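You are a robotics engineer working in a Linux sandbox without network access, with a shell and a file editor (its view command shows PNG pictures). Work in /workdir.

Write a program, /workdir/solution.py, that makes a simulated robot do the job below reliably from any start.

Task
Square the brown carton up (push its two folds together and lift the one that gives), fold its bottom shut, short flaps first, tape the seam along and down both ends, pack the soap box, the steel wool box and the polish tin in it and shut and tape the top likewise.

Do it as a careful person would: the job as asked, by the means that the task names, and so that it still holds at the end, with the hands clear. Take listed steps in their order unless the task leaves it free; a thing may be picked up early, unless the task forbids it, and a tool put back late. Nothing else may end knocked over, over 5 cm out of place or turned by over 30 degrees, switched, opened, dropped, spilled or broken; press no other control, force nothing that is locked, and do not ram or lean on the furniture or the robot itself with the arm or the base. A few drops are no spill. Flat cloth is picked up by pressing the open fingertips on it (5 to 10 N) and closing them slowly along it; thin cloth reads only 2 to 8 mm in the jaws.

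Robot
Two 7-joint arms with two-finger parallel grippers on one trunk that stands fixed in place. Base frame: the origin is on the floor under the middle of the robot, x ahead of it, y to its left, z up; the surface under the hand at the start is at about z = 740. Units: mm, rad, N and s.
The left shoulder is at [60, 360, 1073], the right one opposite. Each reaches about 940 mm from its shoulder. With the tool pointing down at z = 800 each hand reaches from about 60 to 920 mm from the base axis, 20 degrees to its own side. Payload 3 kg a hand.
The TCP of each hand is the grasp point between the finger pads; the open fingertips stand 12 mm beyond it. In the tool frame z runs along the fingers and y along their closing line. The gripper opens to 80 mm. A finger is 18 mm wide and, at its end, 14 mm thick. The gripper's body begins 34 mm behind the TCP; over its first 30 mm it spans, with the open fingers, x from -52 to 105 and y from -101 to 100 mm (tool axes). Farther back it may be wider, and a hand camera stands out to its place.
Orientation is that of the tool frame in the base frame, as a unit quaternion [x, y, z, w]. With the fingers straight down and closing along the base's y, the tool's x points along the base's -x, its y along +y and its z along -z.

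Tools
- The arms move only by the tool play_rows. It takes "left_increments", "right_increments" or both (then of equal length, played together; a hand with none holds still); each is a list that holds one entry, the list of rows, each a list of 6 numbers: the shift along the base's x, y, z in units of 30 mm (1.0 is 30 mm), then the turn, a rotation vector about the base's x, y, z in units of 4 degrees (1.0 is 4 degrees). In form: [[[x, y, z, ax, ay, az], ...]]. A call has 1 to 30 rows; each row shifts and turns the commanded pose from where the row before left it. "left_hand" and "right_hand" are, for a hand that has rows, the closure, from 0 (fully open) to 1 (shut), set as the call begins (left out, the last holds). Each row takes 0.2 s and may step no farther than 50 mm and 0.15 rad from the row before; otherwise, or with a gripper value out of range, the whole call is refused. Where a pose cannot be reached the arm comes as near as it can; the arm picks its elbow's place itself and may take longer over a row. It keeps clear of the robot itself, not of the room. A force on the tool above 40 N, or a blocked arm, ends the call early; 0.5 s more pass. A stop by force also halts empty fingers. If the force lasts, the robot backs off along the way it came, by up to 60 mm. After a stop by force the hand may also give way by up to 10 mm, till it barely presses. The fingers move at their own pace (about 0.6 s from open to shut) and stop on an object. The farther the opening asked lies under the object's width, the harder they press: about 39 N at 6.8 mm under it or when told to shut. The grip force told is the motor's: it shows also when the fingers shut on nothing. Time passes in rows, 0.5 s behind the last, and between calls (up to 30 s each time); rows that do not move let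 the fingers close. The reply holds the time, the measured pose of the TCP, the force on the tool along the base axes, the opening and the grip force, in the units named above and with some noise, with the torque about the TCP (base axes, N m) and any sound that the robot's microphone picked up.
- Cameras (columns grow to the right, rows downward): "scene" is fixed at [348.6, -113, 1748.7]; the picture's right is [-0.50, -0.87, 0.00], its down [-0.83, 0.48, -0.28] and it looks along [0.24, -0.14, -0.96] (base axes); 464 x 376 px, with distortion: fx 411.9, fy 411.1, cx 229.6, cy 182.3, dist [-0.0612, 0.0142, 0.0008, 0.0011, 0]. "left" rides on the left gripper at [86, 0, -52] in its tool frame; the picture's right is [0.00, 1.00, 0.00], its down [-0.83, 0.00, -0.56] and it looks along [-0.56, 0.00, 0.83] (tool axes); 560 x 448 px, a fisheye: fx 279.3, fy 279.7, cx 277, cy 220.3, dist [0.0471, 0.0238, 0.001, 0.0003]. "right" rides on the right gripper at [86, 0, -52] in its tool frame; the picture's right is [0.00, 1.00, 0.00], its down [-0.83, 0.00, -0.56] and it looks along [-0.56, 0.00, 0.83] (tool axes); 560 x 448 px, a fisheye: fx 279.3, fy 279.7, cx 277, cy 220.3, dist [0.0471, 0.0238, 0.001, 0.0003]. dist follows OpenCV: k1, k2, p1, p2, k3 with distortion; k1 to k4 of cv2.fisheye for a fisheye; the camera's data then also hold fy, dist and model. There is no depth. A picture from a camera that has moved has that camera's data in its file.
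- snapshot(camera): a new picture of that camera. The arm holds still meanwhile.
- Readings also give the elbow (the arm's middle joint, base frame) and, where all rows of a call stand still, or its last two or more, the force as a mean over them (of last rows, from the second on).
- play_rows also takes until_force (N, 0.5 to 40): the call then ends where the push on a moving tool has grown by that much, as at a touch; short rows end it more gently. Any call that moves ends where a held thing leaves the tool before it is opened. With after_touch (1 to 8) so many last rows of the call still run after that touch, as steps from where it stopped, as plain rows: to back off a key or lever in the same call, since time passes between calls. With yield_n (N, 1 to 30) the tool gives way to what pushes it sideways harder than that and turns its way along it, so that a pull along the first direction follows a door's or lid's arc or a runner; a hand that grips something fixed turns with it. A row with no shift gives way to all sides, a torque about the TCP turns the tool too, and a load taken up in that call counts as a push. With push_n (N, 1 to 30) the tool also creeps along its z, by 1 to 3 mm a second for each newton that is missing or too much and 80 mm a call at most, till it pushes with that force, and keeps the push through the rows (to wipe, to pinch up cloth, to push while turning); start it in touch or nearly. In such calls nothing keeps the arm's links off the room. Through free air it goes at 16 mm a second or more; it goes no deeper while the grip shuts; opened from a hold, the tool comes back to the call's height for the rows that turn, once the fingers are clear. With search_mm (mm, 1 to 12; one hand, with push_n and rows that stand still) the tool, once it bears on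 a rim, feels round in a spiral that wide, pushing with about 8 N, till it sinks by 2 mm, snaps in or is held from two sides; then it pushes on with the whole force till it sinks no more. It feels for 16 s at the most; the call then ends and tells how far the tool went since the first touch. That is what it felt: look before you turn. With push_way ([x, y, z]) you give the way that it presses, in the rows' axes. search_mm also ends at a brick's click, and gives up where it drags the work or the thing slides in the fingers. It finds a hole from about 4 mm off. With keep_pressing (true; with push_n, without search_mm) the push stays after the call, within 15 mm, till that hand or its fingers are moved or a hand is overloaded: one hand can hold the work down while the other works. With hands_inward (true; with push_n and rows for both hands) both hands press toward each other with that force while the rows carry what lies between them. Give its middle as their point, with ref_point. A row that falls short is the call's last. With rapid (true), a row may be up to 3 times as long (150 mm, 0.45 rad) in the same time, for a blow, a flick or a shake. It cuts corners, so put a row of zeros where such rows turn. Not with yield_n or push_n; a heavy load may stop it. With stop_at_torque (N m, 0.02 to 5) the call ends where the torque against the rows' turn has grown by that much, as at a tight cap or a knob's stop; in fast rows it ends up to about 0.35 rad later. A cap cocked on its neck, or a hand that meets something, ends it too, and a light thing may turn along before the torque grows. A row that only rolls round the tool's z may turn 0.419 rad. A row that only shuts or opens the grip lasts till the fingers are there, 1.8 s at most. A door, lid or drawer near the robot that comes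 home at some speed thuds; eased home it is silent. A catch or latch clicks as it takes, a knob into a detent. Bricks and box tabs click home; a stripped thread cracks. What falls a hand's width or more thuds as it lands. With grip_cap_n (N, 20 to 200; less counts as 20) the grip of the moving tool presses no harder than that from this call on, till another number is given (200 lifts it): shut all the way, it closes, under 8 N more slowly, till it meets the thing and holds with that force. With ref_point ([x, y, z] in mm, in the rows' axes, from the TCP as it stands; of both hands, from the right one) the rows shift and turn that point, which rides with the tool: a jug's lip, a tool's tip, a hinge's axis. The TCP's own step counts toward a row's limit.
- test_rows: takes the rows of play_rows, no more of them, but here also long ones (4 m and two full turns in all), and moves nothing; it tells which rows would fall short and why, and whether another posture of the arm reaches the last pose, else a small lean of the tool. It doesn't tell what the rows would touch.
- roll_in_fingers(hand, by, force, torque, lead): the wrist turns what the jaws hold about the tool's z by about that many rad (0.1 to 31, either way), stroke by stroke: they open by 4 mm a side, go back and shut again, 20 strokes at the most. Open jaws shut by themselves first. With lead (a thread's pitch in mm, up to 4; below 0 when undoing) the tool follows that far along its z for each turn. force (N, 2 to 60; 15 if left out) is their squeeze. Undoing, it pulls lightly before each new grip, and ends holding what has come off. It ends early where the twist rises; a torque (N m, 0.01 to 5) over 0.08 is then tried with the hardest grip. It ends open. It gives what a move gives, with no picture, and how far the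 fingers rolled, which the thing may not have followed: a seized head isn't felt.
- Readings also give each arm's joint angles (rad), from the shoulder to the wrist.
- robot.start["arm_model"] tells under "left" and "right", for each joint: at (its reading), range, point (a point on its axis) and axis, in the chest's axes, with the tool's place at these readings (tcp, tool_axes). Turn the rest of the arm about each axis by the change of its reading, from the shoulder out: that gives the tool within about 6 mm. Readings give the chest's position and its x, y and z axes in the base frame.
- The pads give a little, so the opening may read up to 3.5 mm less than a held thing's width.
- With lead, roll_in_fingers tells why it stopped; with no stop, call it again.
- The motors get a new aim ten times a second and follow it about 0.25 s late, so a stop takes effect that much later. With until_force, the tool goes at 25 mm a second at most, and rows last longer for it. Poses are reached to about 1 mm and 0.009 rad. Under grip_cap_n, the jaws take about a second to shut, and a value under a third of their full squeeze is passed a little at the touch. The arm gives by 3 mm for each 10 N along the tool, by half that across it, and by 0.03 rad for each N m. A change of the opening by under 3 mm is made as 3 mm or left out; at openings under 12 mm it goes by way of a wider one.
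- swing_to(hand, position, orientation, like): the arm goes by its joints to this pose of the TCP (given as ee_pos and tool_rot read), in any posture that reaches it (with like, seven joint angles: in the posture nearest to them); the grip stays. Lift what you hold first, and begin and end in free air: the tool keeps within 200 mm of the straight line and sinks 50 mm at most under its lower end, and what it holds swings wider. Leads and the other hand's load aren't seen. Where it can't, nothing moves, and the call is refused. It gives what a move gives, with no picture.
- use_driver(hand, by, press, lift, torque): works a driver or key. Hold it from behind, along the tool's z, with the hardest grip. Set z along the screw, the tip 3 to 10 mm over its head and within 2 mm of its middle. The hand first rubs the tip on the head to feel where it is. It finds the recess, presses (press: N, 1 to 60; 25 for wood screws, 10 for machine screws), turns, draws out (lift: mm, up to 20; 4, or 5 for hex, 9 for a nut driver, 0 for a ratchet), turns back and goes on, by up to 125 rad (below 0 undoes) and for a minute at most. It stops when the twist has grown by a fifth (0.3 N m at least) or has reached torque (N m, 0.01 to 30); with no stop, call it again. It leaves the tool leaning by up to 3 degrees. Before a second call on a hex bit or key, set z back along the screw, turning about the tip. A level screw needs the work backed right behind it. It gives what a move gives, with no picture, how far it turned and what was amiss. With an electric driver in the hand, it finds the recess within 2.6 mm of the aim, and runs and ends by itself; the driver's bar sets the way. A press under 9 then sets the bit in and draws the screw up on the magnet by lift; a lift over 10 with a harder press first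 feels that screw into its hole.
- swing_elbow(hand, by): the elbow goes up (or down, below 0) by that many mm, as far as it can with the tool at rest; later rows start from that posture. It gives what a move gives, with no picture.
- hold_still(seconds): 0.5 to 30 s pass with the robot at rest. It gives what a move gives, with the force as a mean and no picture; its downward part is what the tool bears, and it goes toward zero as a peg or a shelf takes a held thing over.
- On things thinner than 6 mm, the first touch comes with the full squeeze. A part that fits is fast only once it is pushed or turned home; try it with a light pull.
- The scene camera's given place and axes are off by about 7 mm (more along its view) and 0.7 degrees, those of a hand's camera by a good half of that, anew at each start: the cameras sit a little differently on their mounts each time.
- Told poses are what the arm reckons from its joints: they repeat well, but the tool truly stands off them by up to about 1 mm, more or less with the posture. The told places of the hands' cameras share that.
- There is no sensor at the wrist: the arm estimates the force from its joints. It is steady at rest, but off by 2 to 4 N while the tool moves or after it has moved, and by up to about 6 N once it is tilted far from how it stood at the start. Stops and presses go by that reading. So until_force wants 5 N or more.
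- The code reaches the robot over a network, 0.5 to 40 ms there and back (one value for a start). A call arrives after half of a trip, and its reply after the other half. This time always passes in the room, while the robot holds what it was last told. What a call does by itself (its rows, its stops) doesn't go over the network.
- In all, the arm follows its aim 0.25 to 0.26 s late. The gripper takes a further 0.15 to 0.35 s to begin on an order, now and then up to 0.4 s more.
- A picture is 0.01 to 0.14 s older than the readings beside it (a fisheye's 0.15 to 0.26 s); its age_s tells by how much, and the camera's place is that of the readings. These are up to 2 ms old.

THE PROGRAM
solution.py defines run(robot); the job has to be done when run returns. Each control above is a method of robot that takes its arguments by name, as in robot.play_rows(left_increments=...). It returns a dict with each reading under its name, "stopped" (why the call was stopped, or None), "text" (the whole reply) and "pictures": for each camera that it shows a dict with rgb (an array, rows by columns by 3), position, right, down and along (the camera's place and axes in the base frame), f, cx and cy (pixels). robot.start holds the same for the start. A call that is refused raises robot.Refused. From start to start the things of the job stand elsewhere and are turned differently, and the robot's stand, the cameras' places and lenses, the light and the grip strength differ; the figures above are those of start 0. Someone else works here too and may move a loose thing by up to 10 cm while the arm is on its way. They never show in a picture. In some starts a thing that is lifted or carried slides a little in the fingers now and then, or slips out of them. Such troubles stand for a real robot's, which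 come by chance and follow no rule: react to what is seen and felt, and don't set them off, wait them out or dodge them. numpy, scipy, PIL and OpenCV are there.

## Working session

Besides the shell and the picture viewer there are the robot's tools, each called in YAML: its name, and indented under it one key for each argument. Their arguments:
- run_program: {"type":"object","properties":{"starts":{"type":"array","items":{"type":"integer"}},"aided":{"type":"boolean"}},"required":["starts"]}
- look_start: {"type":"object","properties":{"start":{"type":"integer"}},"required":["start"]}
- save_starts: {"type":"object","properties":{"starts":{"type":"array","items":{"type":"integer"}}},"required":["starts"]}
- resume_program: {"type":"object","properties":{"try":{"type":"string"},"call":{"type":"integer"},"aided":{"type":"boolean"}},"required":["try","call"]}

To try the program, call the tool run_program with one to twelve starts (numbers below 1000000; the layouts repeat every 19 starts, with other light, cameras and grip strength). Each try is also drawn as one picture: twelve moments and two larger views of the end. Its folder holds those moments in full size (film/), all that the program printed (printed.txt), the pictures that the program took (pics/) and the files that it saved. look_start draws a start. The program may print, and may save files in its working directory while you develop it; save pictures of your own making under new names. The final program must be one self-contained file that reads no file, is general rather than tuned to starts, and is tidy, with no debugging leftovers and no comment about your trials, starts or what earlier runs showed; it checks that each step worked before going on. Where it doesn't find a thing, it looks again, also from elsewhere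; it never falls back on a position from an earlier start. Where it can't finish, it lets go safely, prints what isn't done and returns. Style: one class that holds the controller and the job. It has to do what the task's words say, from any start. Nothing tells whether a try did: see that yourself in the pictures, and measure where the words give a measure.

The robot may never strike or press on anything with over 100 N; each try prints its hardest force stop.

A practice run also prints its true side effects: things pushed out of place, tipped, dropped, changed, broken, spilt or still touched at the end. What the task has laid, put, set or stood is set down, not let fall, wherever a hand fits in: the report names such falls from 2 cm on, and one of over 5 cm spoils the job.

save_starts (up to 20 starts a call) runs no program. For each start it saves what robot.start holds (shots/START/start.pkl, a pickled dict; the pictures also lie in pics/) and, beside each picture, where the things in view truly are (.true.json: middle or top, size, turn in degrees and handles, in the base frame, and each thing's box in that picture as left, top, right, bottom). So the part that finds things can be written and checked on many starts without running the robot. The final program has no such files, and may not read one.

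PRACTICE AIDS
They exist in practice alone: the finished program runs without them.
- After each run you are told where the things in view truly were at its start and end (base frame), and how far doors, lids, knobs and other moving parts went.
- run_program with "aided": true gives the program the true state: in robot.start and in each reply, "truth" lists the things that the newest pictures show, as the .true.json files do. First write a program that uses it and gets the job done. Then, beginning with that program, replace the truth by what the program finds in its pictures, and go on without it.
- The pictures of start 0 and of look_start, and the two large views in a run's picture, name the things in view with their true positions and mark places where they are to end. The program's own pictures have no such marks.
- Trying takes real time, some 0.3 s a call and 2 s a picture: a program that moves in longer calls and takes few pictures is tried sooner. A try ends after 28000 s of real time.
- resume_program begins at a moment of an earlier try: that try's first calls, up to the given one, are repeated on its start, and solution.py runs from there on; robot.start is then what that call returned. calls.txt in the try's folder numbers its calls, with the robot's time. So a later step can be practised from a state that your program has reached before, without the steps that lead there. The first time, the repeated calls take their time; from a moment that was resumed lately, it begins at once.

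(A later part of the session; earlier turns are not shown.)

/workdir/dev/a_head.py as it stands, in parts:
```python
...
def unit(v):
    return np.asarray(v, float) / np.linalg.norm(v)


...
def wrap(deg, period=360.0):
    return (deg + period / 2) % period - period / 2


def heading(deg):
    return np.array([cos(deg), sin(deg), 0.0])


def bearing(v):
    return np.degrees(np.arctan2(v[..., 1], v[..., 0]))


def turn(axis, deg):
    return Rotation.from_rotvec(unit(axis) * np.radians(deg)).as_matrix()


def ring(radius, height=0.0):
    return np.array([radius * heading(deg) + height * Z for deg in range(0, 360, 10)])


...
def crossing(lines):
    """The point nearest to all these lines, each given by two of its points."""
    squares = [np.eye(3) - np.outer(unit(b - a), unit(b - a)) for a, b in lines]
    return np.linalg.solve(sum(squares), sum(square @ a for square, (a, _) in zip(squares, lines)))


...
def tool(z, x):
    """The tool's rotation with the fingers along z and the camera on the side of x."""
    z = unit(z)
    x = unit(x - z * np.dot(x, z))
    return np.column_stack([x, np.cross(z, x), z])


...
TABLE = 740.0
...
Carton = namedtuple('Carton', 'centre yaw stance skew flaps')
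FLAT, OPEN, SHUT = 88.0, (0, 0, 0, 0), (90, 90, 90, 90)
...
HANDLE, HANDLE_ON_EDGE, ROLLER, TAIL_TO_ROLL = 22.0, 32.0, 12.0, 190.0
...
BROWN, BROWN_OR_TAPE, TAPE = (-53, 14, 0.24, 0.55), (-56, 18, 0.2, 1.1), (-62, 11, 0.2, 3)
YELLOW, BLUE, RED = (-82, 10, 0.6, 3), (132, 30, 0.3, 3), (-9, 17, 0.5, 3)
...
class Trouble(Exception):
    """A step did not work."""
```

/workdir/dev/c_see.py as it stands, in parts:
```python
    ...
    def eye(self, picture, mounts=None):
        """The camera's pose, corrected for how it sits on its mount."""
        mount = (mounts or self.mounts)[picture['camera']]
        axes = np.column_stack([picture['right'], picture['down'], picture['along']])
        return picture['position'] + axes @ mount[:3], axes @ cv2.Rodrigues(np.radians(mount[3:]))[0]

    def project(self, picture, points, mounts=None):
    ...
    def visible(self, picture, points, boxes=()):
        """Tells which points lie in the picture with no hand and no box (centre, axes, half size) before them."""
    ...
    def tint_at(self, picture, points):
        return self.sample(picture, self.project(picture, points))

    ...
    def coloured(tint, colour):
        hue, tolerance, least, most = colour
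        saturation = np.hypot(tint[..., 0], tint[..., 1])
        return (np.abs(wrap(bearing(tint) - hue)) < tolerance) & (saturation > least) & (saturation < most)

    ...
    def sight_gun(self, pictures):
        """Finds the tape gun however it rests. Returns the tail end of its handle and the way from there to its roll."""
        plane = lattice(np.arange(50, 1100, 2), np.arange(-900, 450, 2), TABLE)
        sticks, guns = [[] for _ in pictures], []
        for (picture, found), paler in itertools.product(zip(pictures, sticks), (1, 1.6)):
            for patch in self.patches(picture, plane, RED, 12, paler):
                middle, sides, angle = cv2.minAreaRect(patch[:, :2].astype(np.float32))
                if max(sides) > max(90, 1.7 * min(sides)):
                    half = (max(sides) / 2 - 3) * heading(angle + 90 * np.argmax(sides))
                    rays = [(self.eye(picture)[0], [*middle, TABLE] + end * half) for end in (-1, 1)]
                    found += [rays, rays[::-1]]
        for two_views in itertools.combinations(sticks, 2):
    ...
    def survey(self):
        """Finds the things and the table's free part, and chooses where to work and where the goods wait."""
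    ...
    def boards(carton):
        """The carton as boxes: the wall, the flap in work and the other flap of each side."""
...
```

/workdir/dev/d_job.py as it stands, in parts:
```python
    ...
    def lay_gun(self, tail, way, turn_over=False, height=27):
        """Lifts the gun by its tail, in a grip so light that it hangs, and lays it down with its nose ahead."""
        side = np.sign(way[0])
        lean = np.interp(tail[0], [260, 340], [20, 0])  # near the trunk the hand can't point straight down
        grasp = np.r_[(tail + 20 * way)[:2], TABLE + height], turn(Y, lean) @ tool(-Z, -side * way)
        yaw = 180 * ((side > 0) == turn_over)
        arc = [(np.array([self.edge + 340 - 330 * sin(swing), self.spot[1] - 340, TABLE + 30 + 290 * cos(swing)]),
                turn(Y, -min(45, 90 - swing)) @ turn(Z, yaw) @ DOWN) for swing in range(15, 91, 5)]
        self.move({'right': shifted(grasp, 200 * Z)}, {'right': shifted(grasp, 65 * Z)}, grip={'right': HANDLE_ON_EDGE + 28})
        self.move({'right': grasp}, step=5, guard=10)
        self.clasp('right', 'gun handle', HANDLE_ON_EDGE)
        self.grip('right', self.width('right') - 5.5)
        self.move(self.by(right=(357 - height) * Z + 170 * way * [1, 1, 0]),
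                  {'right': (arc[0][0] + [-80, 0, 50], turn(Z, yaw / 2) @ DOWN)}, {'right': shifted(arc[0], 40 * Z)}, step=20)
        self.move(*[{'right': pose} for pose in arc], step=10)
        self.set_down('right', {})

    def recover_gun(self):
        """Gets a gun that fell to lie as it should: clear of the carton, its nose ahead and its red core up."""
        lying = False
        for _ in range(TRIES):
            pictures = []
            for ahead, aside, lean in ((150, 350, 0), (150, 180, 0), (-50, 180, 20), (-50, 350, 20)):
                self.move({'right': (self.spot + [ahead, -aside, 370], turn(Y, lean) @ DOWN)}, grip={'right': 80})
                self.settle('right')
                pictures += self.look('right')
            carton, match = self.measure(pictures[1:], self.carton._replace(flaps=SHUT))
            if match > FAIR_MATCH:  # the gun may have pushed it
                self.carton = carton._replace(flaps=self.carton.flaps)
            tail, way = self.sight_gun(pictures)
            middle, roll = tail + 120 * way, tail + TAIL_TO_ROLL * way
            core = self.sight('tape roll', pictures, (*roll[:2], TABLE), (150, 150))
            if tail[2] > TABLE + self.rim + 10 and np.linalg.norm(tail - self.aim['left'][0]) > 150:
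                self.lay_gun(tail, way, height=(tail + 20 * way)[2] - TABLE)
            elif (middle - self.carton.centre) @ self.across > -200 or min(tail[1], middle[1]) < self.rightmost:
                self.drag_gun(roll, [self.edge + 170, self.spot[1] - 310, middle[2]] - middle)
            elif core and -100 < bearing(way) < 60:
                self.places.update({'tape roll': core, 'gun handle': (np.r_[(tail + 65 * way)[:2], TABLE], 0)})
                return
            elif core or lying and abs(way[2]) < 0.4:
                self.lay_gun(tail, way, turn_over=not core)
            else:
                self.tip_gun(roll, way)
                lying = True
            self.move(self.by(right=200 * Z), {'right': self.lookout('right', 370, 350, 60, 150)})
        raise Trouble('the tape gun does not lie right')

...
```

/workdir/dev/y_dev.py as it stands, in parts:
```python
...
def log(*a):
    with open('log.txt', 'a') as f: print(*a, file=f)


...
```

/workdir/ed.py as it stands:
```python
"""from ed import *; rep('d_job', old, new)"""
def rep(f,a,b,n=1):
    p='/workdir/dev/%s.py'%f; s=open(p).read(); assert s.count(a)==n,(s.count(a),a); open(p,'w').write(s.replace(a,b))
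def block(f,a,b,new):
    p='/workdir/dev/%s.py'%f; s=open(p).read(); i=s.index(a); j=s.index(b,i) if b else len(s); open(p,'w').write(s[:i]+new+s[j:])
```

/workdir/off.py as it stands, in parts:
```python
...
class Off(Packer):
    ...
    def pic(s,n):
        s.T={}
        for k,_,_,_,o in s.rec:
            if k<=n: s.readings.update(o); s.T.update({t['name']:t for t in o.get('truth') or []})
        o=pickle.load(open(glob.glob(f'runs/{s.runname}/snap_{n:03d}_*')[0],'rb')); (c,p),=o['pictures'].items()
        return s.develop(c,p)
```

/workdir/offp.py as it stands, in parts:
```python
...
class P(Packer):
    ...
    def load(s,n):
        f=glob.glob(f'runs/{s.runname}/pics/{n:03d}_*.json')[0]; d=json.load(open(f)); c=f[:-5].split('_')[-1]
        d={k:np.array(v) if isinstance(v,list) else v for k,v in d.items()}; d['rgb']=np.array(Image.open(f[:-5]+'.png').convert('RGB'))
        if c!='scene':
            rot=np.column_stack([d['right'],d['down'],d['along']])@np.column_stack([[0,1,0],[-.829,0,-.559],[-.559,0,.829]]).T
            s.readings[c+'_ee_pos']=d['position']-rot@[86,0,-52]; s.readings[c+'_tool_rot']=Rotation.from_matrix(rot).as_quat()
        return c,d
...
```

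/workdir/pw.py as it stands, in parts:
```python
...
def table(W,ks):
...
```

View /workdir/runs/073_start80/film.png

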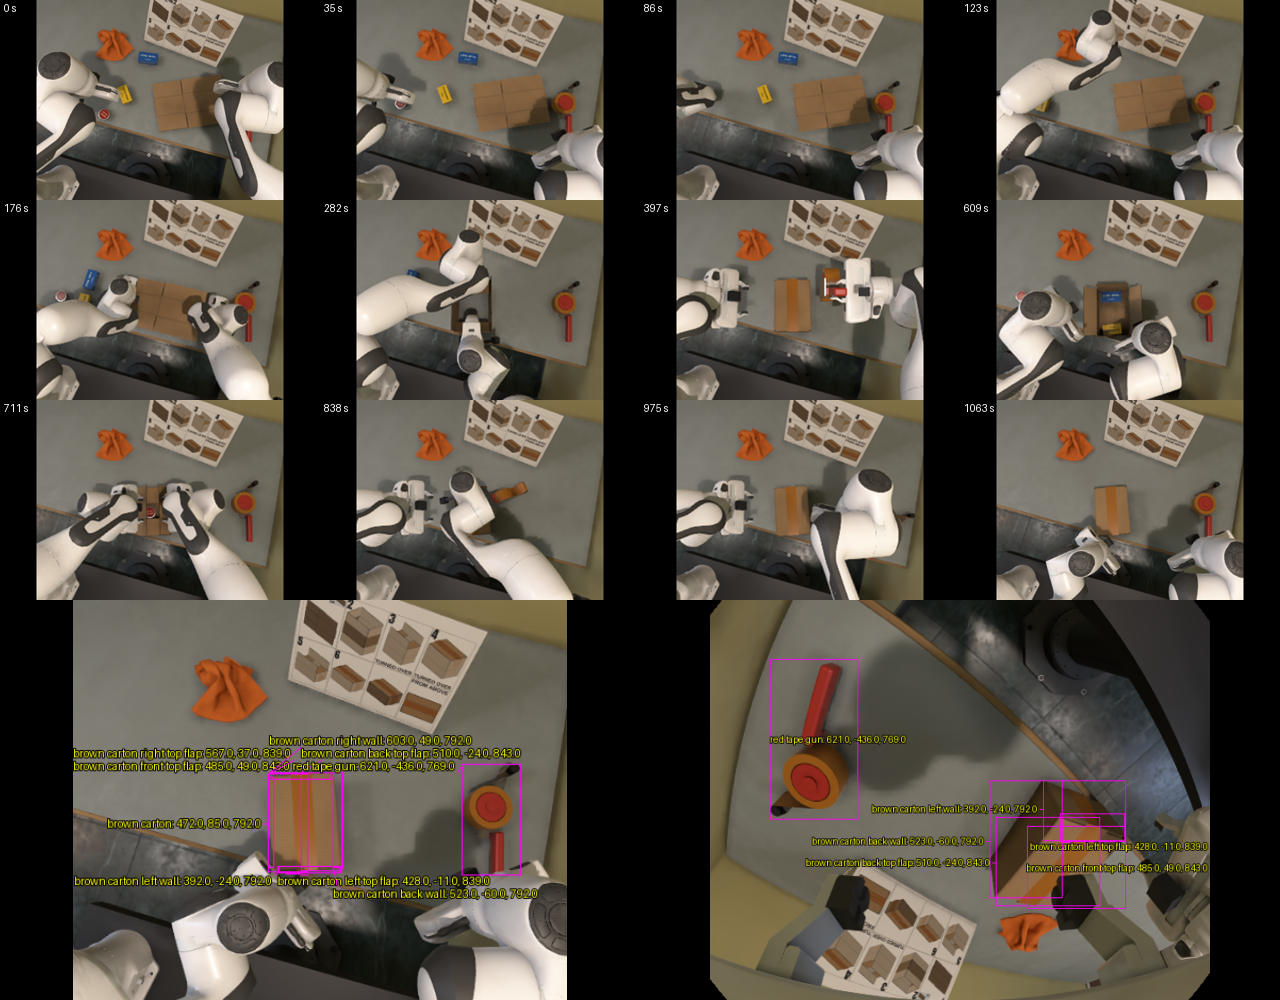

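```bash
cd /workdir; cat off.py; cat tg.py | head -40; grep -c "^   gun " runs/*/log.txt | grep -v ":0" | tr '\n' ' '
```

```text
"""offline helper: from off import *; p=at('043_start1'); pic=p.pic(n)"""
import pickle,glob,numpy as np,types
np.set_printoptions(precision=1,suppress=True,linewidth=200)
exec(''.join(open(f'/workdir/dev/{f}.py').read() for f in open('/workdir/parts').read().split()))
class Off(Packer):
    def __init__(s,run,step=None):
        s.runname=run; s.rec=pickle.load(open(f'runs/{run}/rec.pkl','rb'))
        first=[o for *_,o in s.rec if 'left_ee_pos' in o][0]
        Packer.__init__(s,types.SimpleNamespace(start=first))
        if step is not None:
            s.__dict__.update(pickle.load(open(f'runs/{run}/states.pkl','rb'))[step][1]); s.carton=s.carton and Carton(*s.carton)
    def pic(s,n):
        s.T={}
        for k,_,_,_,o in s.rec:
            if k<=n: s.readings.update(o); s.T.update({t['name']:t for t in o.get('truth') or []})
        o=pickle.load(open(glob.glob(f'runs/{s.runname}/snap_{n:03d}_*')[0],'rb')); (c,p),=o['pictures'].items()
        return s.develop(c,p)
from off import *
import os,re
for run,st in (('047_start6','045_start6'),('048_start6','045_start6'),('049_start6','045_start6'),('050_start14','045_start14'),('051_start14','045_start14'),('053_start14','045_start14')):
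    if not os.path.exists(f'runs/{run}/rec.pkl'): continue
    p=Off(run); S=pickle.load(open(f'runs/{st}/states.pkl','rb')); p.__dict__.update(S[7 if '14' in st else 13][1]); p.carton=Carton(*p.carton)
    if p.edge is None: p.edge=378
    snaps=[n for n,_,name,k,o in p.rec if name=='snapshot' and k['camera']=='right']
    for n in snaps:
        if n+2 in snaps and n+4 in snaps and n-2 not in snaps:
            pics=[p.pic(n+i) for i in (0,2,4)]; t=p.T['red tape gun']
            try:
                tail,way=p.sight_gun(pics); print(run,n,'handle err',tail+65*way-t['handles'][0],'yaw err %.0f'%wrap(bearing(way)-t['yaw']),'roll',tail+190*way,'true',t['centre'],t['yaw'],t['tilt'])
            except Trouble as e: print(run,n,e,t['centre'],t['tilt'])
runs/047_start6/log.txt:1 runs/048_start6/log.txt:1 runs/049_start6/log.txt:1 runs/050_start14/log.txt:4 runs/051_start14/log.txt:4 runs/052_start14/log.txt:1 runs/053_start14/log.txt:2 runs/055_start14/log.txt:8 runs/056_start14/log.txt:6 runs/057_start48/log.txt:1 runs/057_start50/log.txt:2 runs/058_start48/log.txt:2 runs/068_start65/log.txt:4 runs/069_start48/log.txt:2 runs/070_start57/log.txt:4 runs/071_start70/log.txt:3 runs/071_start72/log.txt:7 runs/073_start80/log.txt:6 
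```

```bash
cd /workdir; cat > tg2.py <<'E'
from off import *
import os,sys,time
SRC={'6':'045_start6','14':'045_start14','65':'065_start65','57':'065_start57','48':'057_start48'}
def cases():
    for f in sorted(glob.glob('runs/*/log.txt')):
        L=open(f).read().split('\n'); run=f.split('/')[1]
        if not any(l.startswith('   gun [') for l in L) or not os.path.exists(f'runs/{run}/rec.pkl') or int(run[:3])<int(os.environ.get('FROM',47)): continue
        p=Off(run); st=SRC.get(run.split('start')[1],run)
        try: S=pickle.load(open(f'runs/{st}/states.pkl','rb')); p.__dict__.update(S[6][1])
        except Exception: p.edge=400
        if p.edge is None: p.edge=378
        snaps=[n for n,_,name,k,o in p.rec if name=='snapshot' and k['camera']=='right' and abs(o['right_ee_pos'][2]-1110)<8 and o['right_ee_pos'][1]<-150]
        for n in snaps:
            for d in (2,3):
                ns=[n+i*d for i in range(4) if n+i*d in snaps]
                if len(ns)>=3 and n-d not in snaps:
                    pics=[p.pic(k) for k in ns]; T=p.T
                    if 'red tape gun' not in T: continue
                    a,b=(np.array(T[k]['centre'],float) for k in ('brown carton','brown carton back wall')); c=(a+b)/2
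                    p.carton=Carton(np.r_[c[:2],740],wrap(bearing(a-b)+90,180),'upright' if c[2]<820 else 'bottom up',0,SHUT)
                    yield run,n,p,pics,T['red tape gun']
if __name__=='__main__':
    E=[]
    for run,n,p,pics,t in cases():
        t0=time.process_time()
        try: tail,way=p.sight_gun(pics)
        except Trouble as e: print(run,n,e); continue
        e=np.r_[(tail+70*way-t['handles'][0])@turn(Z,t['yaw']),wrap(bearing(way)-t['yaw'])]; E.append(e)
        if len(sys.argv)>1 and np.abs(e).max()>float(sys.argv[1]): print(run,n,len(pics),e.round(),'rise %.2f'%way[2],t['handles'][0],t['tilt'],'%.1fs'%(time.process_time()-t0))
    E=np.array(E); print(len(E),'median',np.median(E,0),'mad',np.median(np.abs(E-np.median(E,0)),0),'p90',np.percentile(np.abs(E),90,0),'max',np.abs(E).max(0))
E
python3 tg2.py 14
```

```text
Traceback (most recent call last):
  File "/workdir/tg2.py", line 24, in <module>
    for run,n,p,pics,t in cases():
                          ~~~~~^^
  File "/workdir/tg2.py", line 12, in cases
    snaps=[n for n,_,name,k,o in p.rec if name=='snapshot' and k['camera']=='right' and abs(o['right_ee_pos'][2]-1110)<8 and o['right_ee_pos'][1]<-150]
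                                                                                            ~^^^^^^^^^^^^^^^^
KeyError: 'right_ee_pos'
```

```bash
cd /workdir; python3 - <<'E'
s=open('tg2.py').read()
a=s.index("        snaps=["); b=s.index("        for n in snaps")
s=s[:a]+"""        snaps=[]; q=[0,0,0]
        for n,_,name,k,o in p.rec:
            q=o.get('right_ee_pos',q)
            if name=='snapshot' and k['camera']=='right' and abs(q[2]-1110)<8 and q[1]<-150: snaps.append(n)
"""+s[b:]
open('tg2.py','w').write(s)
E
python3 tg2.py 14
```

```text
050_start14 191 3 [16.  5. -4.  2.] rise 0.04 [536.0, -471.0, 769.0] 0 0.7s
050_start14 238 3 [16.  1. -4.  1.] rise 0.06 [431.0, -336.0, 769.0] 0 0.6s
051_start14 259 3 [ 17.  -2. -21.   4.] rise 0.39 [309.0, -317.0, 769.0] 0 0.8s
052_start14 259 3 [ 18.  -2. -24.   4.] rise 0.41 [309.0, -317.0, 769.0] 0 0.8s
053_start14 209 3 [16. -3. -7. -2.] rise -0.88 [661.0, -77.0, 908.0] 90 0.5s
053_start14 224 3 [14. -3. -6. -1.] rise -0.88 [658.0, -77.0, 908.0] 90 0.4s
053_start14 237 the tape gun is nowhere to be seen
053_start14 251 the tape gun is nowhere to be seen
053_start14 265 the tape gun is nowhere to be seen
055_start14 280 4 [  5.   1. -18.   2.] rise -0.81 [621.0, -279.0, 908.0] 90 1.3s
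056_start14 234 4 [22. -2. -8. -2.] rise -0.87 [660.0, -76.0, 908.0] 90 1.4s
070_start57 374 4 [  7. -11.  26.  -3.] rise 0.04 [732.0, 63.0, 765.0] 178 0.6s
070_start57 400 4 [ 5. -9. 17. -5.] rise 0.08 [664.0, -277.0, 769.0] 180 1.5s
070_start57 416 4 [ 4. -6. 16. -4.] rise 0.09 [664.0, -277.0, 769.0] 180 1.5s
071_start72 168 4 [14.  1. -1. -0.] rise 0.01 [491.0, -318.0, 769.0] 0 0.5s
071_start72 196 4 [ 16.  -5. -12.   7.] rise 0.33 [512.0, -381.0, 769.0] 0 0.8s
071_start72 497 4 [ 13. -17. -18.  12.] rise 0.15 [548.0, -602.0, 769.0] 0 1.2s
071_start72 515 4 [15. -1. -2.  2.] rise 0.02 [489.0, -309.0, 769.0] 0 0.5s
073_start80 418 4 [ -0.  18. -28. -12.] rise -0.16 [540.0, -20.0, 878.0] 90 1.0s
59 median [10.3  0.4 -0.1  0.7] mad [2.7 1.9 4.3 1.5] p90 [15.6  6.2 17.   4.2] max [21.9 18.3 27.5 11.9]
```

```bash
cd /workdir; python3 - <<'E'
from ed import *
block('c_see','''        for two_views in itertools.combinations(sticks, 2):''','''    def survey(self):''','''        for two_views in itertools.combinations(sticks, 2):
            for pair in itertools.product(*two_views):
                tail, neck = (crossing(rays) for rays in zip(*pair))
                if 90 < np.linalg.norm(neck - tail) < 160:
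                    guns.append([*(tail + neck) / 2, bearing(neck - tail), unit(neck - tail)[2]])
        if not guns:
            raise Trouble('the tape gun is nowhere to be seen')
        carton = self.boards(self.carton._replace(flaps=SHUT))

        def shows(points, colour):
            return np.mean([self.coloured(self.tint_at(picture, points) * 1.2, colour)
                            & self.visible(picture, points, carton) for picture in pictures])

        def resting(x, y, z, yaw, rise):
            """Tail and way from the handle's middle and direction. Unless it is on the carton, the roll is on the table."""
            roll_heights = np.array([TABLE + 29, z if z > TABLE + self.rim else TABLE + 56])
            rise = np.clip(rise, *(roll_heights - z) / (TAIL_TO_ROLL - 65))
            way = unit(heading(yaw) * max(1 - rise ** 2, 0.1) ** 0.5 + rise * Z)
            return [x, y, z] - 65 * way, way

        def handle_shows(tail, way):
            return shows(tail + np.array([ring(11, k)[::3] for k in range(3, 130, 6)]) @ tool(way, Z).T, RED)

        def likeness(tail, way):
            roll = np.array([tail + TAIL_TO_ROLL * way + ring(radius) for radius in range(10, 70, 10)])
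            return handle_shows(tail, way) + (shows(roll, RED) + shows(roll, TAPE)) * np.mean(roll[..., 0] > self.edge)

        simplex = max(guns, key=lambda gun: likeness(*resting(*gun))) + np.vstack([np.zeros(5), np.diag([8, 8, 15, 6, 0.1])])
        return resting(*minimize(lambda gun: -handle_shows(*resting(*gun)), simplex[0], method='Nelder-Mead',
                                 options={'initial_simplex': simplex, 'xatol': 0.5, 'fatol': 0.005}).x)

''')
E
sed -i 's/tail+70\*way/tail+60*way/' tg2.py; python3 tg2.py 9
```

```text
047_start6 395 3 [  6.  -5. -11.   2.] rise 0.10 [458.0, -382.0, 769.0] 0 1.6s
048_start6 395 3 [  0.  -5. -10.   1.] rise 0.13 [364.0, -436.0, 769.0] 0 1.3s
053_start14 237 the tape gun is nowhere to be seen
053_start14 251 the tape gun is nowhere to be seen
053_start14 265 the tape gun is nowhere to be seen
055_start14 249 4 [ -8.   0. -13.   3.] rise -0.78 [626.0, -288.0, 908.0] 90 2.5s
055_start14 266 4 [ -5.  -0. -13.   0.] rise -0.76 [620.0, -291.0, 908.0] 90 2.3s
055_start14 298 4 [-10.   3. -21.   1.] rise 0.35 [683.0, -238.0, 772.0] 90 2.1s
055_start14 312 4 [-12.   2. -23.   1.] rise 0.37 [698.0, -268.0, 772.0] 90 2.3s
055_start14 331 4 [-12.   1. -21.   1.] rise 0.34 [697.0, -265.0, 772.0] 90 2.4s
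055_start14 345 4 [ -9.   1. -22.   1.] rise 0.35 [704.0, -259.0, 772.0] 90 2.1s
056_start14 249 4 [ -4.  -2. -12.   0.] rise -0.77 [646.0, -301.0, 908.0] 90 2.4s
057_start48 176 4 [ -2. -16. -27.  13.] rise 0.21 [511.0, -644.0, 769.0] 0 1.6s
057_start50 148 4 [  1.  -9. -15.   4.] rise 0.14 [586.0, -569.0, 769.0] 0 1.9s
057_start50 172 4 [  3. -12. -17.  10.] rise 0.13 [594.0, -584.0, 769.0] 0 2.1s
058_start48 174 4 [ -3. -11. -21.   9.] rise 0.16 [511.0, -644.0, 769.0] 0 1.5s
068_start65 177 4 [-10.   3.  -9.  -3.] rise 0.36 [398.0, -132.0, 758.0] 174 1.2s
069_start48 178 4 [ -3. -11. -19.  12.] rise 0.14 [511.0, -644.0, 769.0] 0 1.6s
070_start57 374 4 [-29.   5.  -9. -10.] rise 0.31 [732.0, 63.0, 765.0] 178 2.4s
070_start57 400 4 [-13.   3. -10.  -6.] rise 0.29 [664.0, -277.0, 769.0] 180 2.6s
070_start57 416 4 [-13.   5. -13.  -8.] rise 0.31 [664.0, -277.0, 769.0] 180 2.8s
071_start72 150 4 [  4. -10. -20.  11.] rise 0.23 [531.0, -593.0, 769.0] 0 2.3s
071_start72 196 4 [  8.  -8. -21.   8.] rise 0.37 [512.0, -381.0, 769.0] 0 1.5s
071_start72 273 4 [ -6. -22. -53.  15.] rise 0.61 [486.0, -525.0, 769.0] 0 2.0s
071_start72 497 4 [  5. -34. -43.  18.] rise 0.33 [548.0, -602.0, 769.0] 0 2.2s
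073_start80 441 4 [ -5.   3.  -5. -11.] rise -0.12 [550.0, -34.0, 864.0] 90 2.4s
073_start80 463 4 [ -3.   3.  -4. -11.] rise -0.03 [551.0, -44.0, 860.0] 90 2.7s
59 median [-0.5  0.1 -5.8  0.2] mad [2.9 1.7 4.5 0.9] p90 [10.  10.3 21.1 11.2] max [29.1 33.7 52.9 18.3]
```

```bash
cd /workdir; python3 - <<'E'
from ed import *
rep('c_see','''            return shows(tail + np.array([ring(11, k)[::3] for k in range(3, 130, 6)]) @ tool(way, Z).T, RED)
''','''            within, around = (shows(tail + np.array([ring(12 + more, k) for k in np.linspace(2 - more, 128, 20)]) @ tool(way, Z).T, RED)
                              for more in (0, 14))
            return 2 * within - 1.5 * around
''')
E
python3 tg2.py 9
```

```text
053_start14 237 the tape gun is nowhere to be seen
053_start14 251 the tape gun is nowhere to be seen
053_start14 265 the tape gun is nowhere to be seen
055_start14 266 4 [-3. -2. -9.  1.] rise -0.79 [620.0, -291.0, 908.0] 90 4.8s
055_start14 298 4 [ -7.   1. -15.   1.] rise 0.30 [683.0, -238.0, 772.0] 90 4.1s
055_start14 312 4 [ -7.   1. -14.   0.] rise 0.29 [698.0, -268.0, 772.0] 90 4.6s
055_start14 331 4 [ -6.   1. -13.   1.] rise 0.28 [697.0, -265.0, 772.0] 90 4.9s
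055_start14 345 4 [ -6.  -1. -12.   1.] rise 0.28 [704.0, -259.0, 772.0] 90 4.7s
057_start48 176 4 [ -3.  -7. -10.   6.] rise 0.08 [511.0, -644.0, 769.0] 0 3.1s
069_start48 178 4 [ -2.  -7. -10.   8.] rise 0.07 [511.0, -644.0, 769.0] 0 2.9s
069_start48 196 4 [ 3. -1. -9.  0.] rise 0.07 [454.0, -327.0, 769.0] 0 3.4s
070_start57 374 4 [-30.   7. -16.  -9.] rise 0.36 [732.0, 63.0, 765.0] 178 4.5s
070_start57 400 4 [-13.   3.  -8.  -7.] rise 0.27 [664.0, -277.0, 769.0] 180 5.4s
070_start57 416 4 [-13.   1.  -3.  -2.] rise 0.20 [664.0, -277.0, 769.0] 180 5.6s
071_start72 150 4 [ 2. -4. -9.  7.] rise 0.18 [531.0, -593.0, 769.0] 0 4.7s
071_start72 196 4 [  7.  -6. -15.   7.] rise 0.32 [512.0, -381.0, 769.0] 0 2.9s
071_start72 497 4 [ 2. -5. -9.  8.] rise 0.10 [548.0, -602.0, 769.0] 0 4.6s
073_start80 441 4 [ -5.   6.  -7. -13.] rise 0.00 [550.0, -34.0, 864.0] 90 4.6s
073_start80 463 4 [ -1.   3.  -3. -11.] rise -0.01 [551.0, -44.0, 860.0] 90 5.2s
59 median [ 0.3 -0.3 -3.5  0.3] mad [2.1 1.4 3.3 0.9] p90 [ 7.   4.5 10.4  7.1] max [30.1  7.2 15.6 13.5]
```

```bash
cd /workdir; cat > tg3.py <<'E'
from tg2 import *
rows=[]
for run,n,p,pics,t in cases():
    if (run[:3],n) not in (('073',441),('071',196),('070',400)): continue
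    tail,way=p.sight_gun(pics); L=[]
    for q in pics:
        im=np.ascontiguousarray(q['rgb'][...,::-1]); m=p.coloured(q['tint']*1.2,RED); c=p.project(q,tail+70*way)
        M=np.array([[2.5,0,150-2.5*c[0]],[0,2.5,150-2.5*c[1]]]); im=cv2.warpAffine(im,M,(300,300)); m=cv2.warpAffine(m.astype(np.uint8),M,(300,300))
        cv2.drawContours(im,cv2.findContours(m,1,1)[0],-1,(255,255,255),1)
        for u in p.project(q,tail+np.array([ring(12,k)[::3] for k in (0,65,130)])@tool(way,Z).T).reshape(-1,2): cv2.circle(im,tuple((M@[*u,1]).astype(int).tolist()),1,(0,255,0),-1)
        cv2.circle(im,tuple((M@[*p.project(q,np.array(t['handles'][0])),1]).astype(int).tolist()),3,(255,255,0),-1)
        L.append(im[::-1,::-1])
    rows.append(np.hstack(L))
cv2.imwrite('v/a.png',np.vstack(rows))
E
FROM=70 python3 tg3.py
```

```text
(no output)
```

View /workdir/v/a.png

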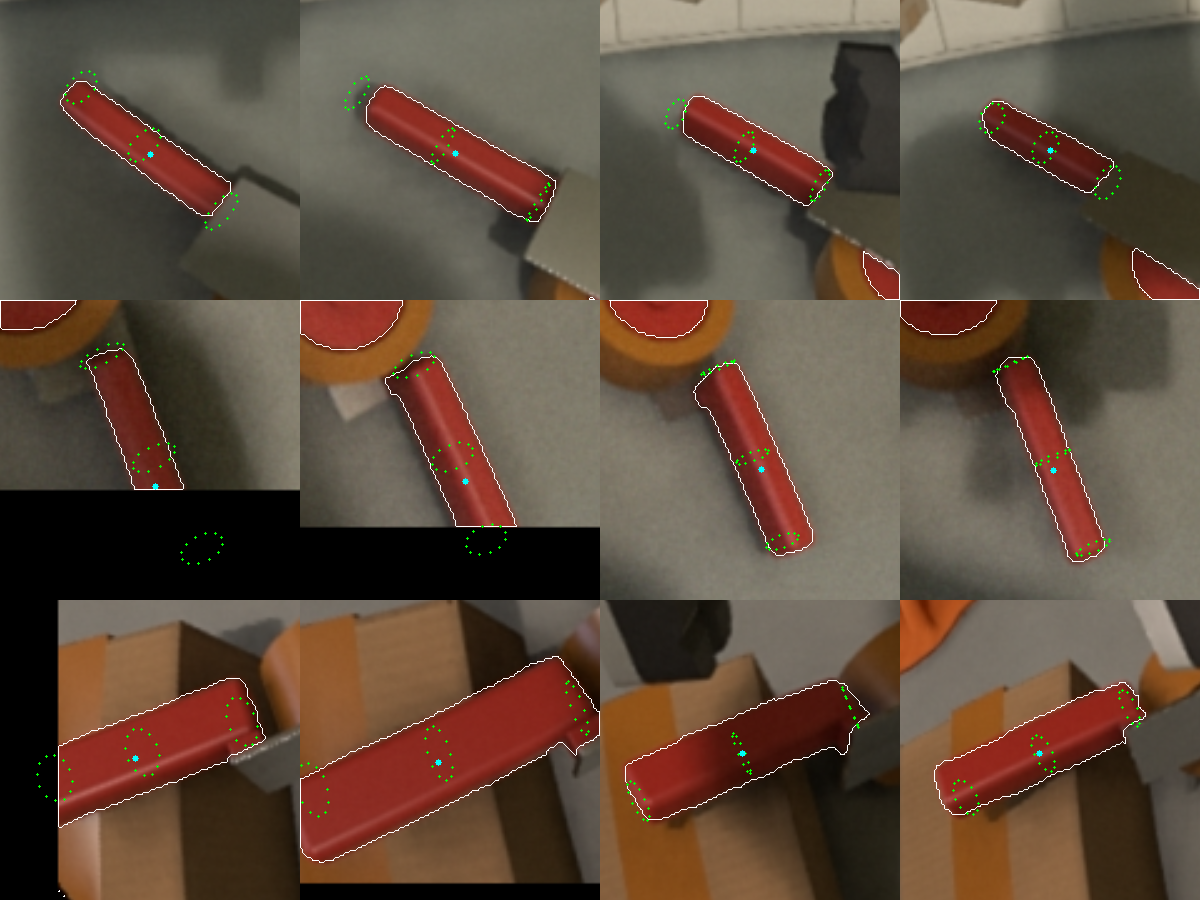

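```bash
cd /workdir; python3 - <<'E'
from ed import *
block('c_see','''        for two_views in itertools.combinations(sticks, 2):''','''    def survey(self):''','''        for two_views in itertools.combinations(sticks, 2):
            for pair in itertools.product(*two_views):
                tail, neck = (crossing(rays) for rays in zip(*pair))
                if 90 < np.linalg.norm(neck - tail) < 160:
                    handles.append(np.r_[(tail + neck) / 2, unit(neck - tail)])
        if not handles:
            raise Trouble('the tape gun is nowhere to be seen')
        carton = self.boards(self.carton._replace(flaps=SHUT))

        def resting(handle):
            """Unless the handle lies on the carton, the roll is on the table."""
            middle, way = handle[:3], unit(handle[3:])
            roll_heights = np.array([TABLE + 29, middle[2] if middle[2] > TABLE + self.rim else TABLE + 56])
            rise = np.clip(way[2], *(roll_heights - middle[2]) / (TAIL_TO_ROLL - 65))
            way = unit(heading(bearing(way)) * max(1 - rise ** 2, 0.1) ** 0.5 + rise * Z)
            return middle - 65 * way, way

        def shows(points, colour):
            return np.mean([self.coloured(self.tint_at(picture, points), colour) & self.visible(picture, points, carton)
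                            for picture in pictures])

        def sleeve(handle, radius):
            rings = np.array([ring(radius, k)[::2] for k in np.linspace(-50 - radius, 62, 20)])
            return handle[:3] + rings @ tool(handle[3:], Z).T

        def likeness(handle):
            tail, way = resting(handle)
            roll = np.array([tail + TAIL_TO_ROLL * way + ring(radius) for radius in range(10, 70, 10)])
            return shows(sleeve(handle, 6), RED) + (shows(roll, RED) + shows(roll, TAPE)) * np.mean(roll[..., 0] > self.edge)

        def misfit(handle):
            return sum(weight * self.coloured(1.2 * self.tint_at(picture, points), RED)[seen].sum()
                       for points, weight in ((sleeve(handle, 9), -1), (sleeve(handle, 14), -1), (sleeve(handle, 24), 1.5))
                       for picture, seen in zip(pictures, in_view))

        best = max(handles, key=likeness)
        in_view = [self.visible(picture, sleeve(best, 24), carton).all(1) for picture in pictures]
        simplex = best + np.vstack([np.zeros(6), np.diag([8, 8, 15, 0.15, 0.15, 0.15])])
        return resting(minimize(misfit, best, method='Nelder-Mead', options={'initial_simplex': simplex, 'xatol': 0.3, 'fatol': 2}).x)

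''')
rep('c_see','sticks, guns =','sticks, handles =')
E
python3 tg2.py 8; FROM=73 python3 tg2.py 0
```

```text
050_start14 220 3 [ -2.  -0. -10.   0.] rise 0.14 [432.0, -329.0, 761.0] 176 2.9s
053_start14 209 3 [ 9. -0.  6. -2.] rise -0.91 [661.0, -77.0, 908.0] 90 2.3s
053_start14 224 3 [12. -3.  6. -1.] rise -0.91 [658.0, -77.0, 908.0] 90 2.1s
053_start14 237 the tape gun is nowhere to be seen
053_start14 251 the tape gun is nowhere to be seen
053_start14 265 the tape gun is nowhere to be seen
056_start14 262 4 [-11.  -3.  -2.   1.] rise 0.01 [597.0, -91.0, 769.0] 0 3.7s
057_start50 148 4 [ -2.  -9. -15.   4.] rise 0.12 [586.0, -569.0, 769.0] 0 2.8s
057_start50 172 4 [ -2. -11. -16.   4.] rise 0.12 [594.0, -584.0, 769.0] 0 3.4s
068_start65 177 4 [ -8.   5. -12.  -3.] rise 0.21 [398.0, -132.0, 758.0] 174 2.2s
068_start65 195 4 [-11.  -0. -12.   2.] rise 0.29 [435.0, -283.0, 759.0] 175 2.5s
070_start57 374 4 [ 42. -17.  48. -29.] rise -0.13 [732.0, 63.0, 765.0] 178 2.6s
071_start72 196 4 [ 3. -4. -8.  6.] rise 0.19 [512.0, -381.0, 769.0] 0 2.5s
071_start72 497 4 [ -3.  -9. -12.   6.] rise 0.16 [548.0, -602.0, 769.0] 0 3.4s
073_start80 441 4 [ -5.   5.  -8. -10.] rise 0.00 [550.0, -34.0, 864.0] 90 3.0s
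073_start80 487 4 [ 1.  0.  9. -2.] rise 0.11 [449.0, -329.0, 772.0] 90 2.1s
59 median [-0.4 -0.4 -1.   0.4] mad [1.6 1.6 3.5 1.4] p90 [ 8.   4.2 10.2  5.7] max [41.7 16.9 48.2 28.9]
073_start80 418 4 [ 0. -3.  7.  5.] rise -0.53 [540.0, -20.0, 878.0] 90 2.4s
073_start80 441 4 [ -5.   5.  -8. -10.] rise 0.00 [550.0, -34.0, 864.0] 90 3.1s
073_start80 463 4 [-0.  1.  4. -3.] rise -0.24 [551.0, -44.0, 860.0] 90 3.1s
073_start80 487 4 [ 1.  0.  9. -2.] rise 0.11 [449.0, -329.0, 772.0] 90 2.1s
073_start80 503 4 [ 1. -0.  3.  4.] rise 0.07 [433.0, -430.0, 769.0] 0 2.2s
073_start80 532 4 [ 0. -1.  3.  2.] rise 0.10 [441.0, -351.0, 769.0] 0 2.8s
6 median [ 0.4 -0.1  3.8 -0.2] mad [0.5 0.9 2.2 3.3] p90 [3.  4.1 8.8 7.1] max [5.1 5.1 9.3 9.6]
```

```bash
cd /workdir; python3 - <<'E'
from ed import *
block('c_see','''        def misfit(handle):
            return sum(weight''','''    def survey(self):''','''        def misfit(handle, in_view):
            sleeves = np.hstack([sleeve(handle, radius) for radius in (9, 14, 24)])
            return sum(self.coloured(1.2 * self.tint_at(picture, sleeves), RED)[seen].sum(0) @ np.repeat([-1, -1, 1.5], 18)
                       for picture, seen in zip(pictures, in_view))

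        best = max(handles, key=likeness)
        for reach in (15, -15, 8):
            in_view = [self.visible(picture, sleeve(best, 14), carton).all(1) for picture in pictures]
            simplex = best + reach * np.vstack([np.zeros(6), np.diag([1, 1, 1, 0.02, 0.02, 0.02])])
            best = minimize(misfit, best, (in_view,), 'Nelder-Mead', options={'initial_simplex': simplex, 'xatol': 0.5, 'fatol': 4}).x
        return resting(best)

''')
E
python3 tg2.py 8; FROM=73 python3 tg2.py 0
```

```text
051_start14 259 3 [ 1. -1. -9. -0.] rise 0.07 [309.0, -317.0, 769.0] 0 6.0s
052_start14 259 3 [  1.  -2. -12.  -0.] rise 0.09 [309.0, -317.0, 769.0] 0 6.0s
053_start14 209 3 [11. -4.  6.  0.] rise -0.91 [661.0, -77.0, 908.0] 90 4.6s
053_start14 224 3 [10. -3.  3. -2.] rise -0.89 [658.0, -77.0, 908.0] 90 4.2s
053_start14 237 the tape gun is nowhere to be seen
053_start14 251 the tape gun is nowhere to be seen
053_start14 265 the tape gun is nowhere to be seen
056_start14 262 4 [-8. -3. -2.  1.] rise 0.02 [597.0, -91.0, 769.0] 0 6.1s
057_start50 148 4 [ -1.  -9. -15.   6.] rise 0.14 [586.0, -569.0, 769.0] 0 5.7s
057_start50 172 4 [ -2. -10. -14.   5.] rise 0.11 [594.0, -584.0, 769.0] 0 5.5s
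068_start65 177 4 [-11.   5. -13.  -6.] rise 0.34 [398.0, -132.0, 758.0] 174 5.2s
068_start65 195 4 [-11.  -0. -12.   2.] rise 0.28 [435.0, -283.0, 759.0] 175 4.8s
068_start65 211 4 [-11.  -0.  -6.   0.] rise 0.33 [435.0, -283.0, 759.0] 175 4.5s
070_start57 374 4 [ 45. -22.  57. -33.] rise -0.20 [732.0, 63.0, 765.0] 178 5.1s
070_start57 400 4 [-8.  3. -3. -9.] rise 0.23 [664.0, -277.0, 769.0] 180 7.0s
070_start57 416 4 [-9.  1.  2. -9.] rise 0.19 [664.0, -277.0, 769.0] 180 6.5s
071_start72 150 4 [ 3. -6. -8.  4.] rise 0.10 [531.0, -593.0, 769.0] 0 5.1s
071_start72 196 4 [  3.  -4. -10.   5.] rise 0.15 [512.0, -381.0, 769.0] 0 5.1s
073_start80 418 4 [-3. -3. 10.  0.] rise -0.42 [540.0, -20.0, 878.0] 90 6.3s
073_start80 441 4 [ 1. -2. 10. -1.] rise -0.31 [550.0, -34.0, 864.0] 90 6.4s
073_start80 463 4 [-4. -1.  9. -1.] rise -0.28 [551.0, -44.0, 860.0] 90 6.8s
073_start80 487 4 [ 2. -1. 11.  1.] rise 0.10 [449.0, -329.0, 772.0] 90 4.5s
59 median [-0.3 -1.1 -0.1 -0.1] mad [1.9 1.3 3.2 1.2] p90 [ 9.2  4.6 10.9  5.2] max [44.9 21.7 57.3 33.1]
073_start80 418 4 [-3. -3. 10.  0.] rise -0.42 [540.0, -20.0, 878.0] 90 6.3s
073_start80 441 4 [ 1. -2. 10. -1.] rise -0.31 [550.0, -34.0, 864.0] 90 6.3s
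073_start80 463 4 [-4. -1.  9. -1.] rise -0.28 [551.0, -44.0, 860.0] 90 6.9s
073_start80 487 4 [ 2. -1. 11.  1.] rise 0.10 [449.0, -329.0, 772.0] 90 4.7s
073_start80 503 4 [ 1. -0.  5.  1.] rise 0.02 [433.0, -430.0, 769.0] 0 4.4s
073_start80 532 4 [ 1. -1.  2. -0.] rise 0.01 [441.0, -351.0, 769.0] 0 5.5s
6 median [ 0.6 -1.4  9.3 -0.1] mad [0.8 0.7 1.2 0.9] p90 [ 3.7  2.8 10.4  1.3] max [ 4.3  3.3 10.8  1.4]
```

```bash
cd /workdir; python3 - <<'E'
from ed import *
rep('c_see','''            simplex = best + reach * np.vstack([np.zeros(6), np.diag([1, 1, 1, 0.02, 0.02, 0.02])])
            best = minimize(misfit, best, (in_view,), 'Nelder-Mead', options={'initial_simplex': simplex, 'xatol': 0.5, 'fatol': 4}).x
''','''            if np.mean(in_view) > 0.6:
                simplex = best + reach * np.vstack([np.zeros(6), np.diag([1, 1, 1, 0.02, 0.02, 0.02])])
                best = minimize(misfit, best, (in_view,), 'Nelder-Mead', options={'initial_simplex': simplex, 'xatol': 0.5, 'fatol': 4}).x
''')
rep('d_job','''        side = np.sign(way[0])
        lean =''','''        side = np.sign(way @ heading(30))
        lean =''')
rep('d_job',"self.lay_gun(tail, way, height=(tail + 20 * way)[2] - TABLE)","self.lay_gun(tail, way, height=max((tail + 20 * way)[2] - TABLE - 6, self.rim + 16))")
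E
python3 tg2.py 12
```

```text
053_start14 237 the tape gun is nowhere to be seen
053_start14 251 the tape gun is nowhere to be seen
053_start14 265 the tape gun is nowhere to be seen
057_start50 148 4 [ -1.  -9. -15.   6.] rise 0.14 [586.0, -569.0, 769.0] 0 5.8s
057_start50 172 4 [ -2. -10. -14.   5.] rise 0.11 [594.0, -584.0, 769.0] 0 5.5s
070_start57 374 4 [ 33. -29.  55. -27.] rise -0.19 [732.0, 63.0, 765.0] 178 0.8s
073_start80 487 4 [-0. -2. 13. -1.] rise 0.09 [449.0, -329.0, 772.0] 90 0.6s
59 median [ 0.2 -0.7  0.3 -0.2] mad [1.6 1.5 2.9 1.1] p90 [ 8.5  4.6 10.3  5.2] max [33.5 29.4 55.3 27.2]
```

```bash
cd /workdir; sed -i "s/not in (.*): continue/not in (('070',374),): continue/; s/2\.5/1.8/g" tg3.py; FROM=70 python3 tg3.py; grep "gun \[" runs/070_start57/log.txt | head -2
```

```text
   gun [726.5 126.1 787.8] [  -9. -100.    4.] true [711.0, -29.0, 768.0] [[732.0, 63.0, 765.0]] -92.0 178
   gun [ 698.6 -222.3  780. ] [-64. -76.   8.] true [597.0, -343.0, 769.0] [[664.0, -277.0, 769.0]] -125.0 180
```

View /workdir/v/a.png

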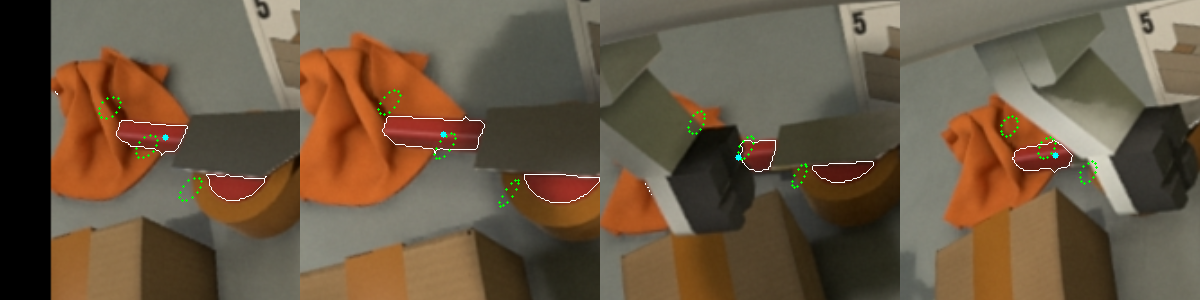

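```bash
cd /workdir; python3 - <<'E'
from ed import *
rep('c_see',"handles.append(np.r_[(tail + neck) / 2, unit(neck - tail)])","handles.append((tail, neck))")
block('c_see','''        def resting(handle):''','''    def survey(self):''','''        def resting(tail, neck):
            """Unless the handle lies on the carton, the roll is on the table."""
            middle = (tail + neck) / 2
            roll_heights = np.array([TABLE + 29, middle[2] if middle[2] > TABLE + self.rim else TABLE + 56])
            rise = np.clip(unit(neck - tail)[2], *(roll_heights - middle[2]) / (TAIL_TO_ROLL - 65))
            way = unit(heading(bearing(neck - tail)) * max(1 - rise ** 2, 0.1) ** 0.5 + rise * Z)
            return middle - 65 * way, way

        def shows(points, colour):
            return np.mean([self.coloured(self.tint_at(picture, points), colour) & self.visible(picture, points, boards)
                            for picture in pictures])

        def likeness(handle):
            tail, way = resting(*handle)
            roll = np.array([tail + TAIL_TO_ROLL * way + ring(radius) for radius in range(10, 70, 10)])
            return shows(np.linspace(*handle, 12)[None], RED) + (shows(roll, RED) + shows(roll, TAPE)) * np.mean(roll[..., 0] > self.edge)

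        return resting(*self.fit_handle(pictures, boards, *max(handles, key=likeness)))

    def fit_handle(self, pictures, boards, tail, neck):
        """Shifts the handle's ends till the pictures are red within it and not around it, if they show enough of it."""
        def sleeves(ends, *radii):
            rings = np.hstack([[ring(radius, k)[::2] for k in np.linspace(-50 - radius, 62, 20)] for radius in radii])
            return (ends[:3] + ends[3:]) / 2 + rings @ tool(ends[3:] - ends[:3], Z).T

        def misfit(ends):
            points = sleeves(ends, 9, 14, 24)
            return sum(self.coloured(1.2 * self.tint_at(picture, points), RED)[seen].sum(0) @ np.repeat([-1, -1, 1.5], 18)
                       for picture, seen in zip(pictures, in_view))

        best = np.r_[tail, neck]
        for reach in (25, -25, 12):
            in_view = [self.visible(picture, sleeves(best, 14), boards).all(1) for picture in pictures]
            if np.mean(in_view) > 0.55:
                simplex = best + reach * np.eye(7, 6)
                best = minimize(misfit, best, method='Nelder-Mead', options={'initial_simplex': simplex, 'xatol': 1, 'fatol': 4}).x
        return best[:3], best[3:]

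''')
rep('c_see',"        carton = self.boards(self.carton._replace(flaps=SHUT))\n","        boards = self.boards(self.carton._replace(flaps=SHUT))\n")
E
python3 tg2.py 11;  FROM=73 python3 tg2.py 0
```

```text
052_start14 259 3 [  1.  -2. -12.  -0.] rise 0.09 [309.0, -317.0, 769.0] 0 5.7s
053_start14 237 the tape gun is nowhere to be seen
053_start14 251 the tape gun is nowhere to be seen
053_start14 265 the tape gun is nowhere to be seen
070_start57 374 4 [ -3. -11.  25.  -3.] rise 0.04 [732.0, 63.0, 765.0] 178 0.6s
071_start72 497 4 [ -3.  -9. -11.   1.] rise 0.09 [548.0, -602.0, 769.0] 0 6.3s
073_start80 418 4 [-10.  20. -26. -12.] rise -0.16 [540.0, -20.0, 878.0] 90 1.0s
073_start80 441 4 [ -3.   9. -11. -10.] rise -0.06 [550.0, -34.0, 864.0] 90 1.1s
59 median [-0.1 -0.4  0.8 -0. ] mad [1.8 1.9 2.3 0.7] p90 [ 8.1  3.4 10.1  3. ] max [10.7 20.4 25.9 11.9]
073_start80 418 4 [-10.  20. -26. -12.] rise -0.16 [540.0, -20.0, 878.0] 90 1.0s
073_start80 441 4 [ -3.   9. -11. -10.] rise -0.06 [550.0, -34.0, 864.0] 90 1.1s
073_start80 463 4 [-3. -2. 10. -2.] rise -0.26 [551.0, -44.0, 860.0] 90 6.1s
073_start80 487 4 [ 0. -2. -2. -1.] rise 0.20 [449.0, -329.0, 772.0] 90 0.5s
073_start80 503 4 [0. 0. 5. 0.] rise -0.00 [433.0, -430.0, 769.0] 0 2.0s
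073_start80 532 4 [-1. -1.  2. -0.] rise 0.00 [441.0, -351.0, 769.0] 0 2.4s
6 median [-1.8 -0.5 -0.1 -1.3] mad [1.6 1.5 7.7 1.2] p90 [ 6.5 14.7 18.5 11.1] max [ 9.8 20.4 25.9 11.9]
```

```bash
cd /workdir; python3 - <<'E'
from ed import *
rep('c_see','''            if np.mean(in_view) > 0.55:
                simplex = best + reach * np.eye(7, 6)
                best = minimize(misfit, best, method='Nelder-Mead', options={'initial_simplex': simplex, 'xatol': 1, 'fatol': 4}).x
''','''            simplex = best + reach * np.eye(7, 6)
            best = minimize(misfit, best, method='Nelder-Mead', options={'initial_simplex': simplex, 'xatol': 1, 'fatol': 4}).x
''')
rep('c_see'," and not around it, if they show enough of it."," and not around it.")
E
python3 tg2.py 10
```

```text
051_start14 259 3 [  1.  -1. -10.   0.] rise 0.08 [309.0, -317.0, 769.0] 0 5.9s
052_start14 259 3 [  1.  -2. -12.  -0.] rise 0.09 [309.0, -317.0, 769.0] 0 5.7s
053_start14 209 3 [11. -4.  6.  0.] rise -0.91 [661.0, -77.0, 908.0] 90 4.6s
053_start14 237 the tape gun is nowhere to be seen
053_start14 251 the tape gun is nowhere to be seen
053_start14 265 the tape gun is nowhere to be seen
070_start57 374 4 [ -6.  -6.  19. -10.] rise 0.09 [732.0, 63.0, 765.0] 178 6.3s
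071_start72 497 4 [ -3.  -9. -11.   1.] rise 0.09 [548.0, -602.0, 769.0] 0 6.3s
073_start80 463 4 [-3. -2. 10. -2.] rise -0.26 [551.0, -44.0, 860.0] 90 6.1s
59 median [-0.3 -0.5  1.3 -0. ] mad [2.  1.6 2.9 0.6] p90 [5.5 3.3 9.7 2.9] max [11.2  8.5 19.   9.6]
```

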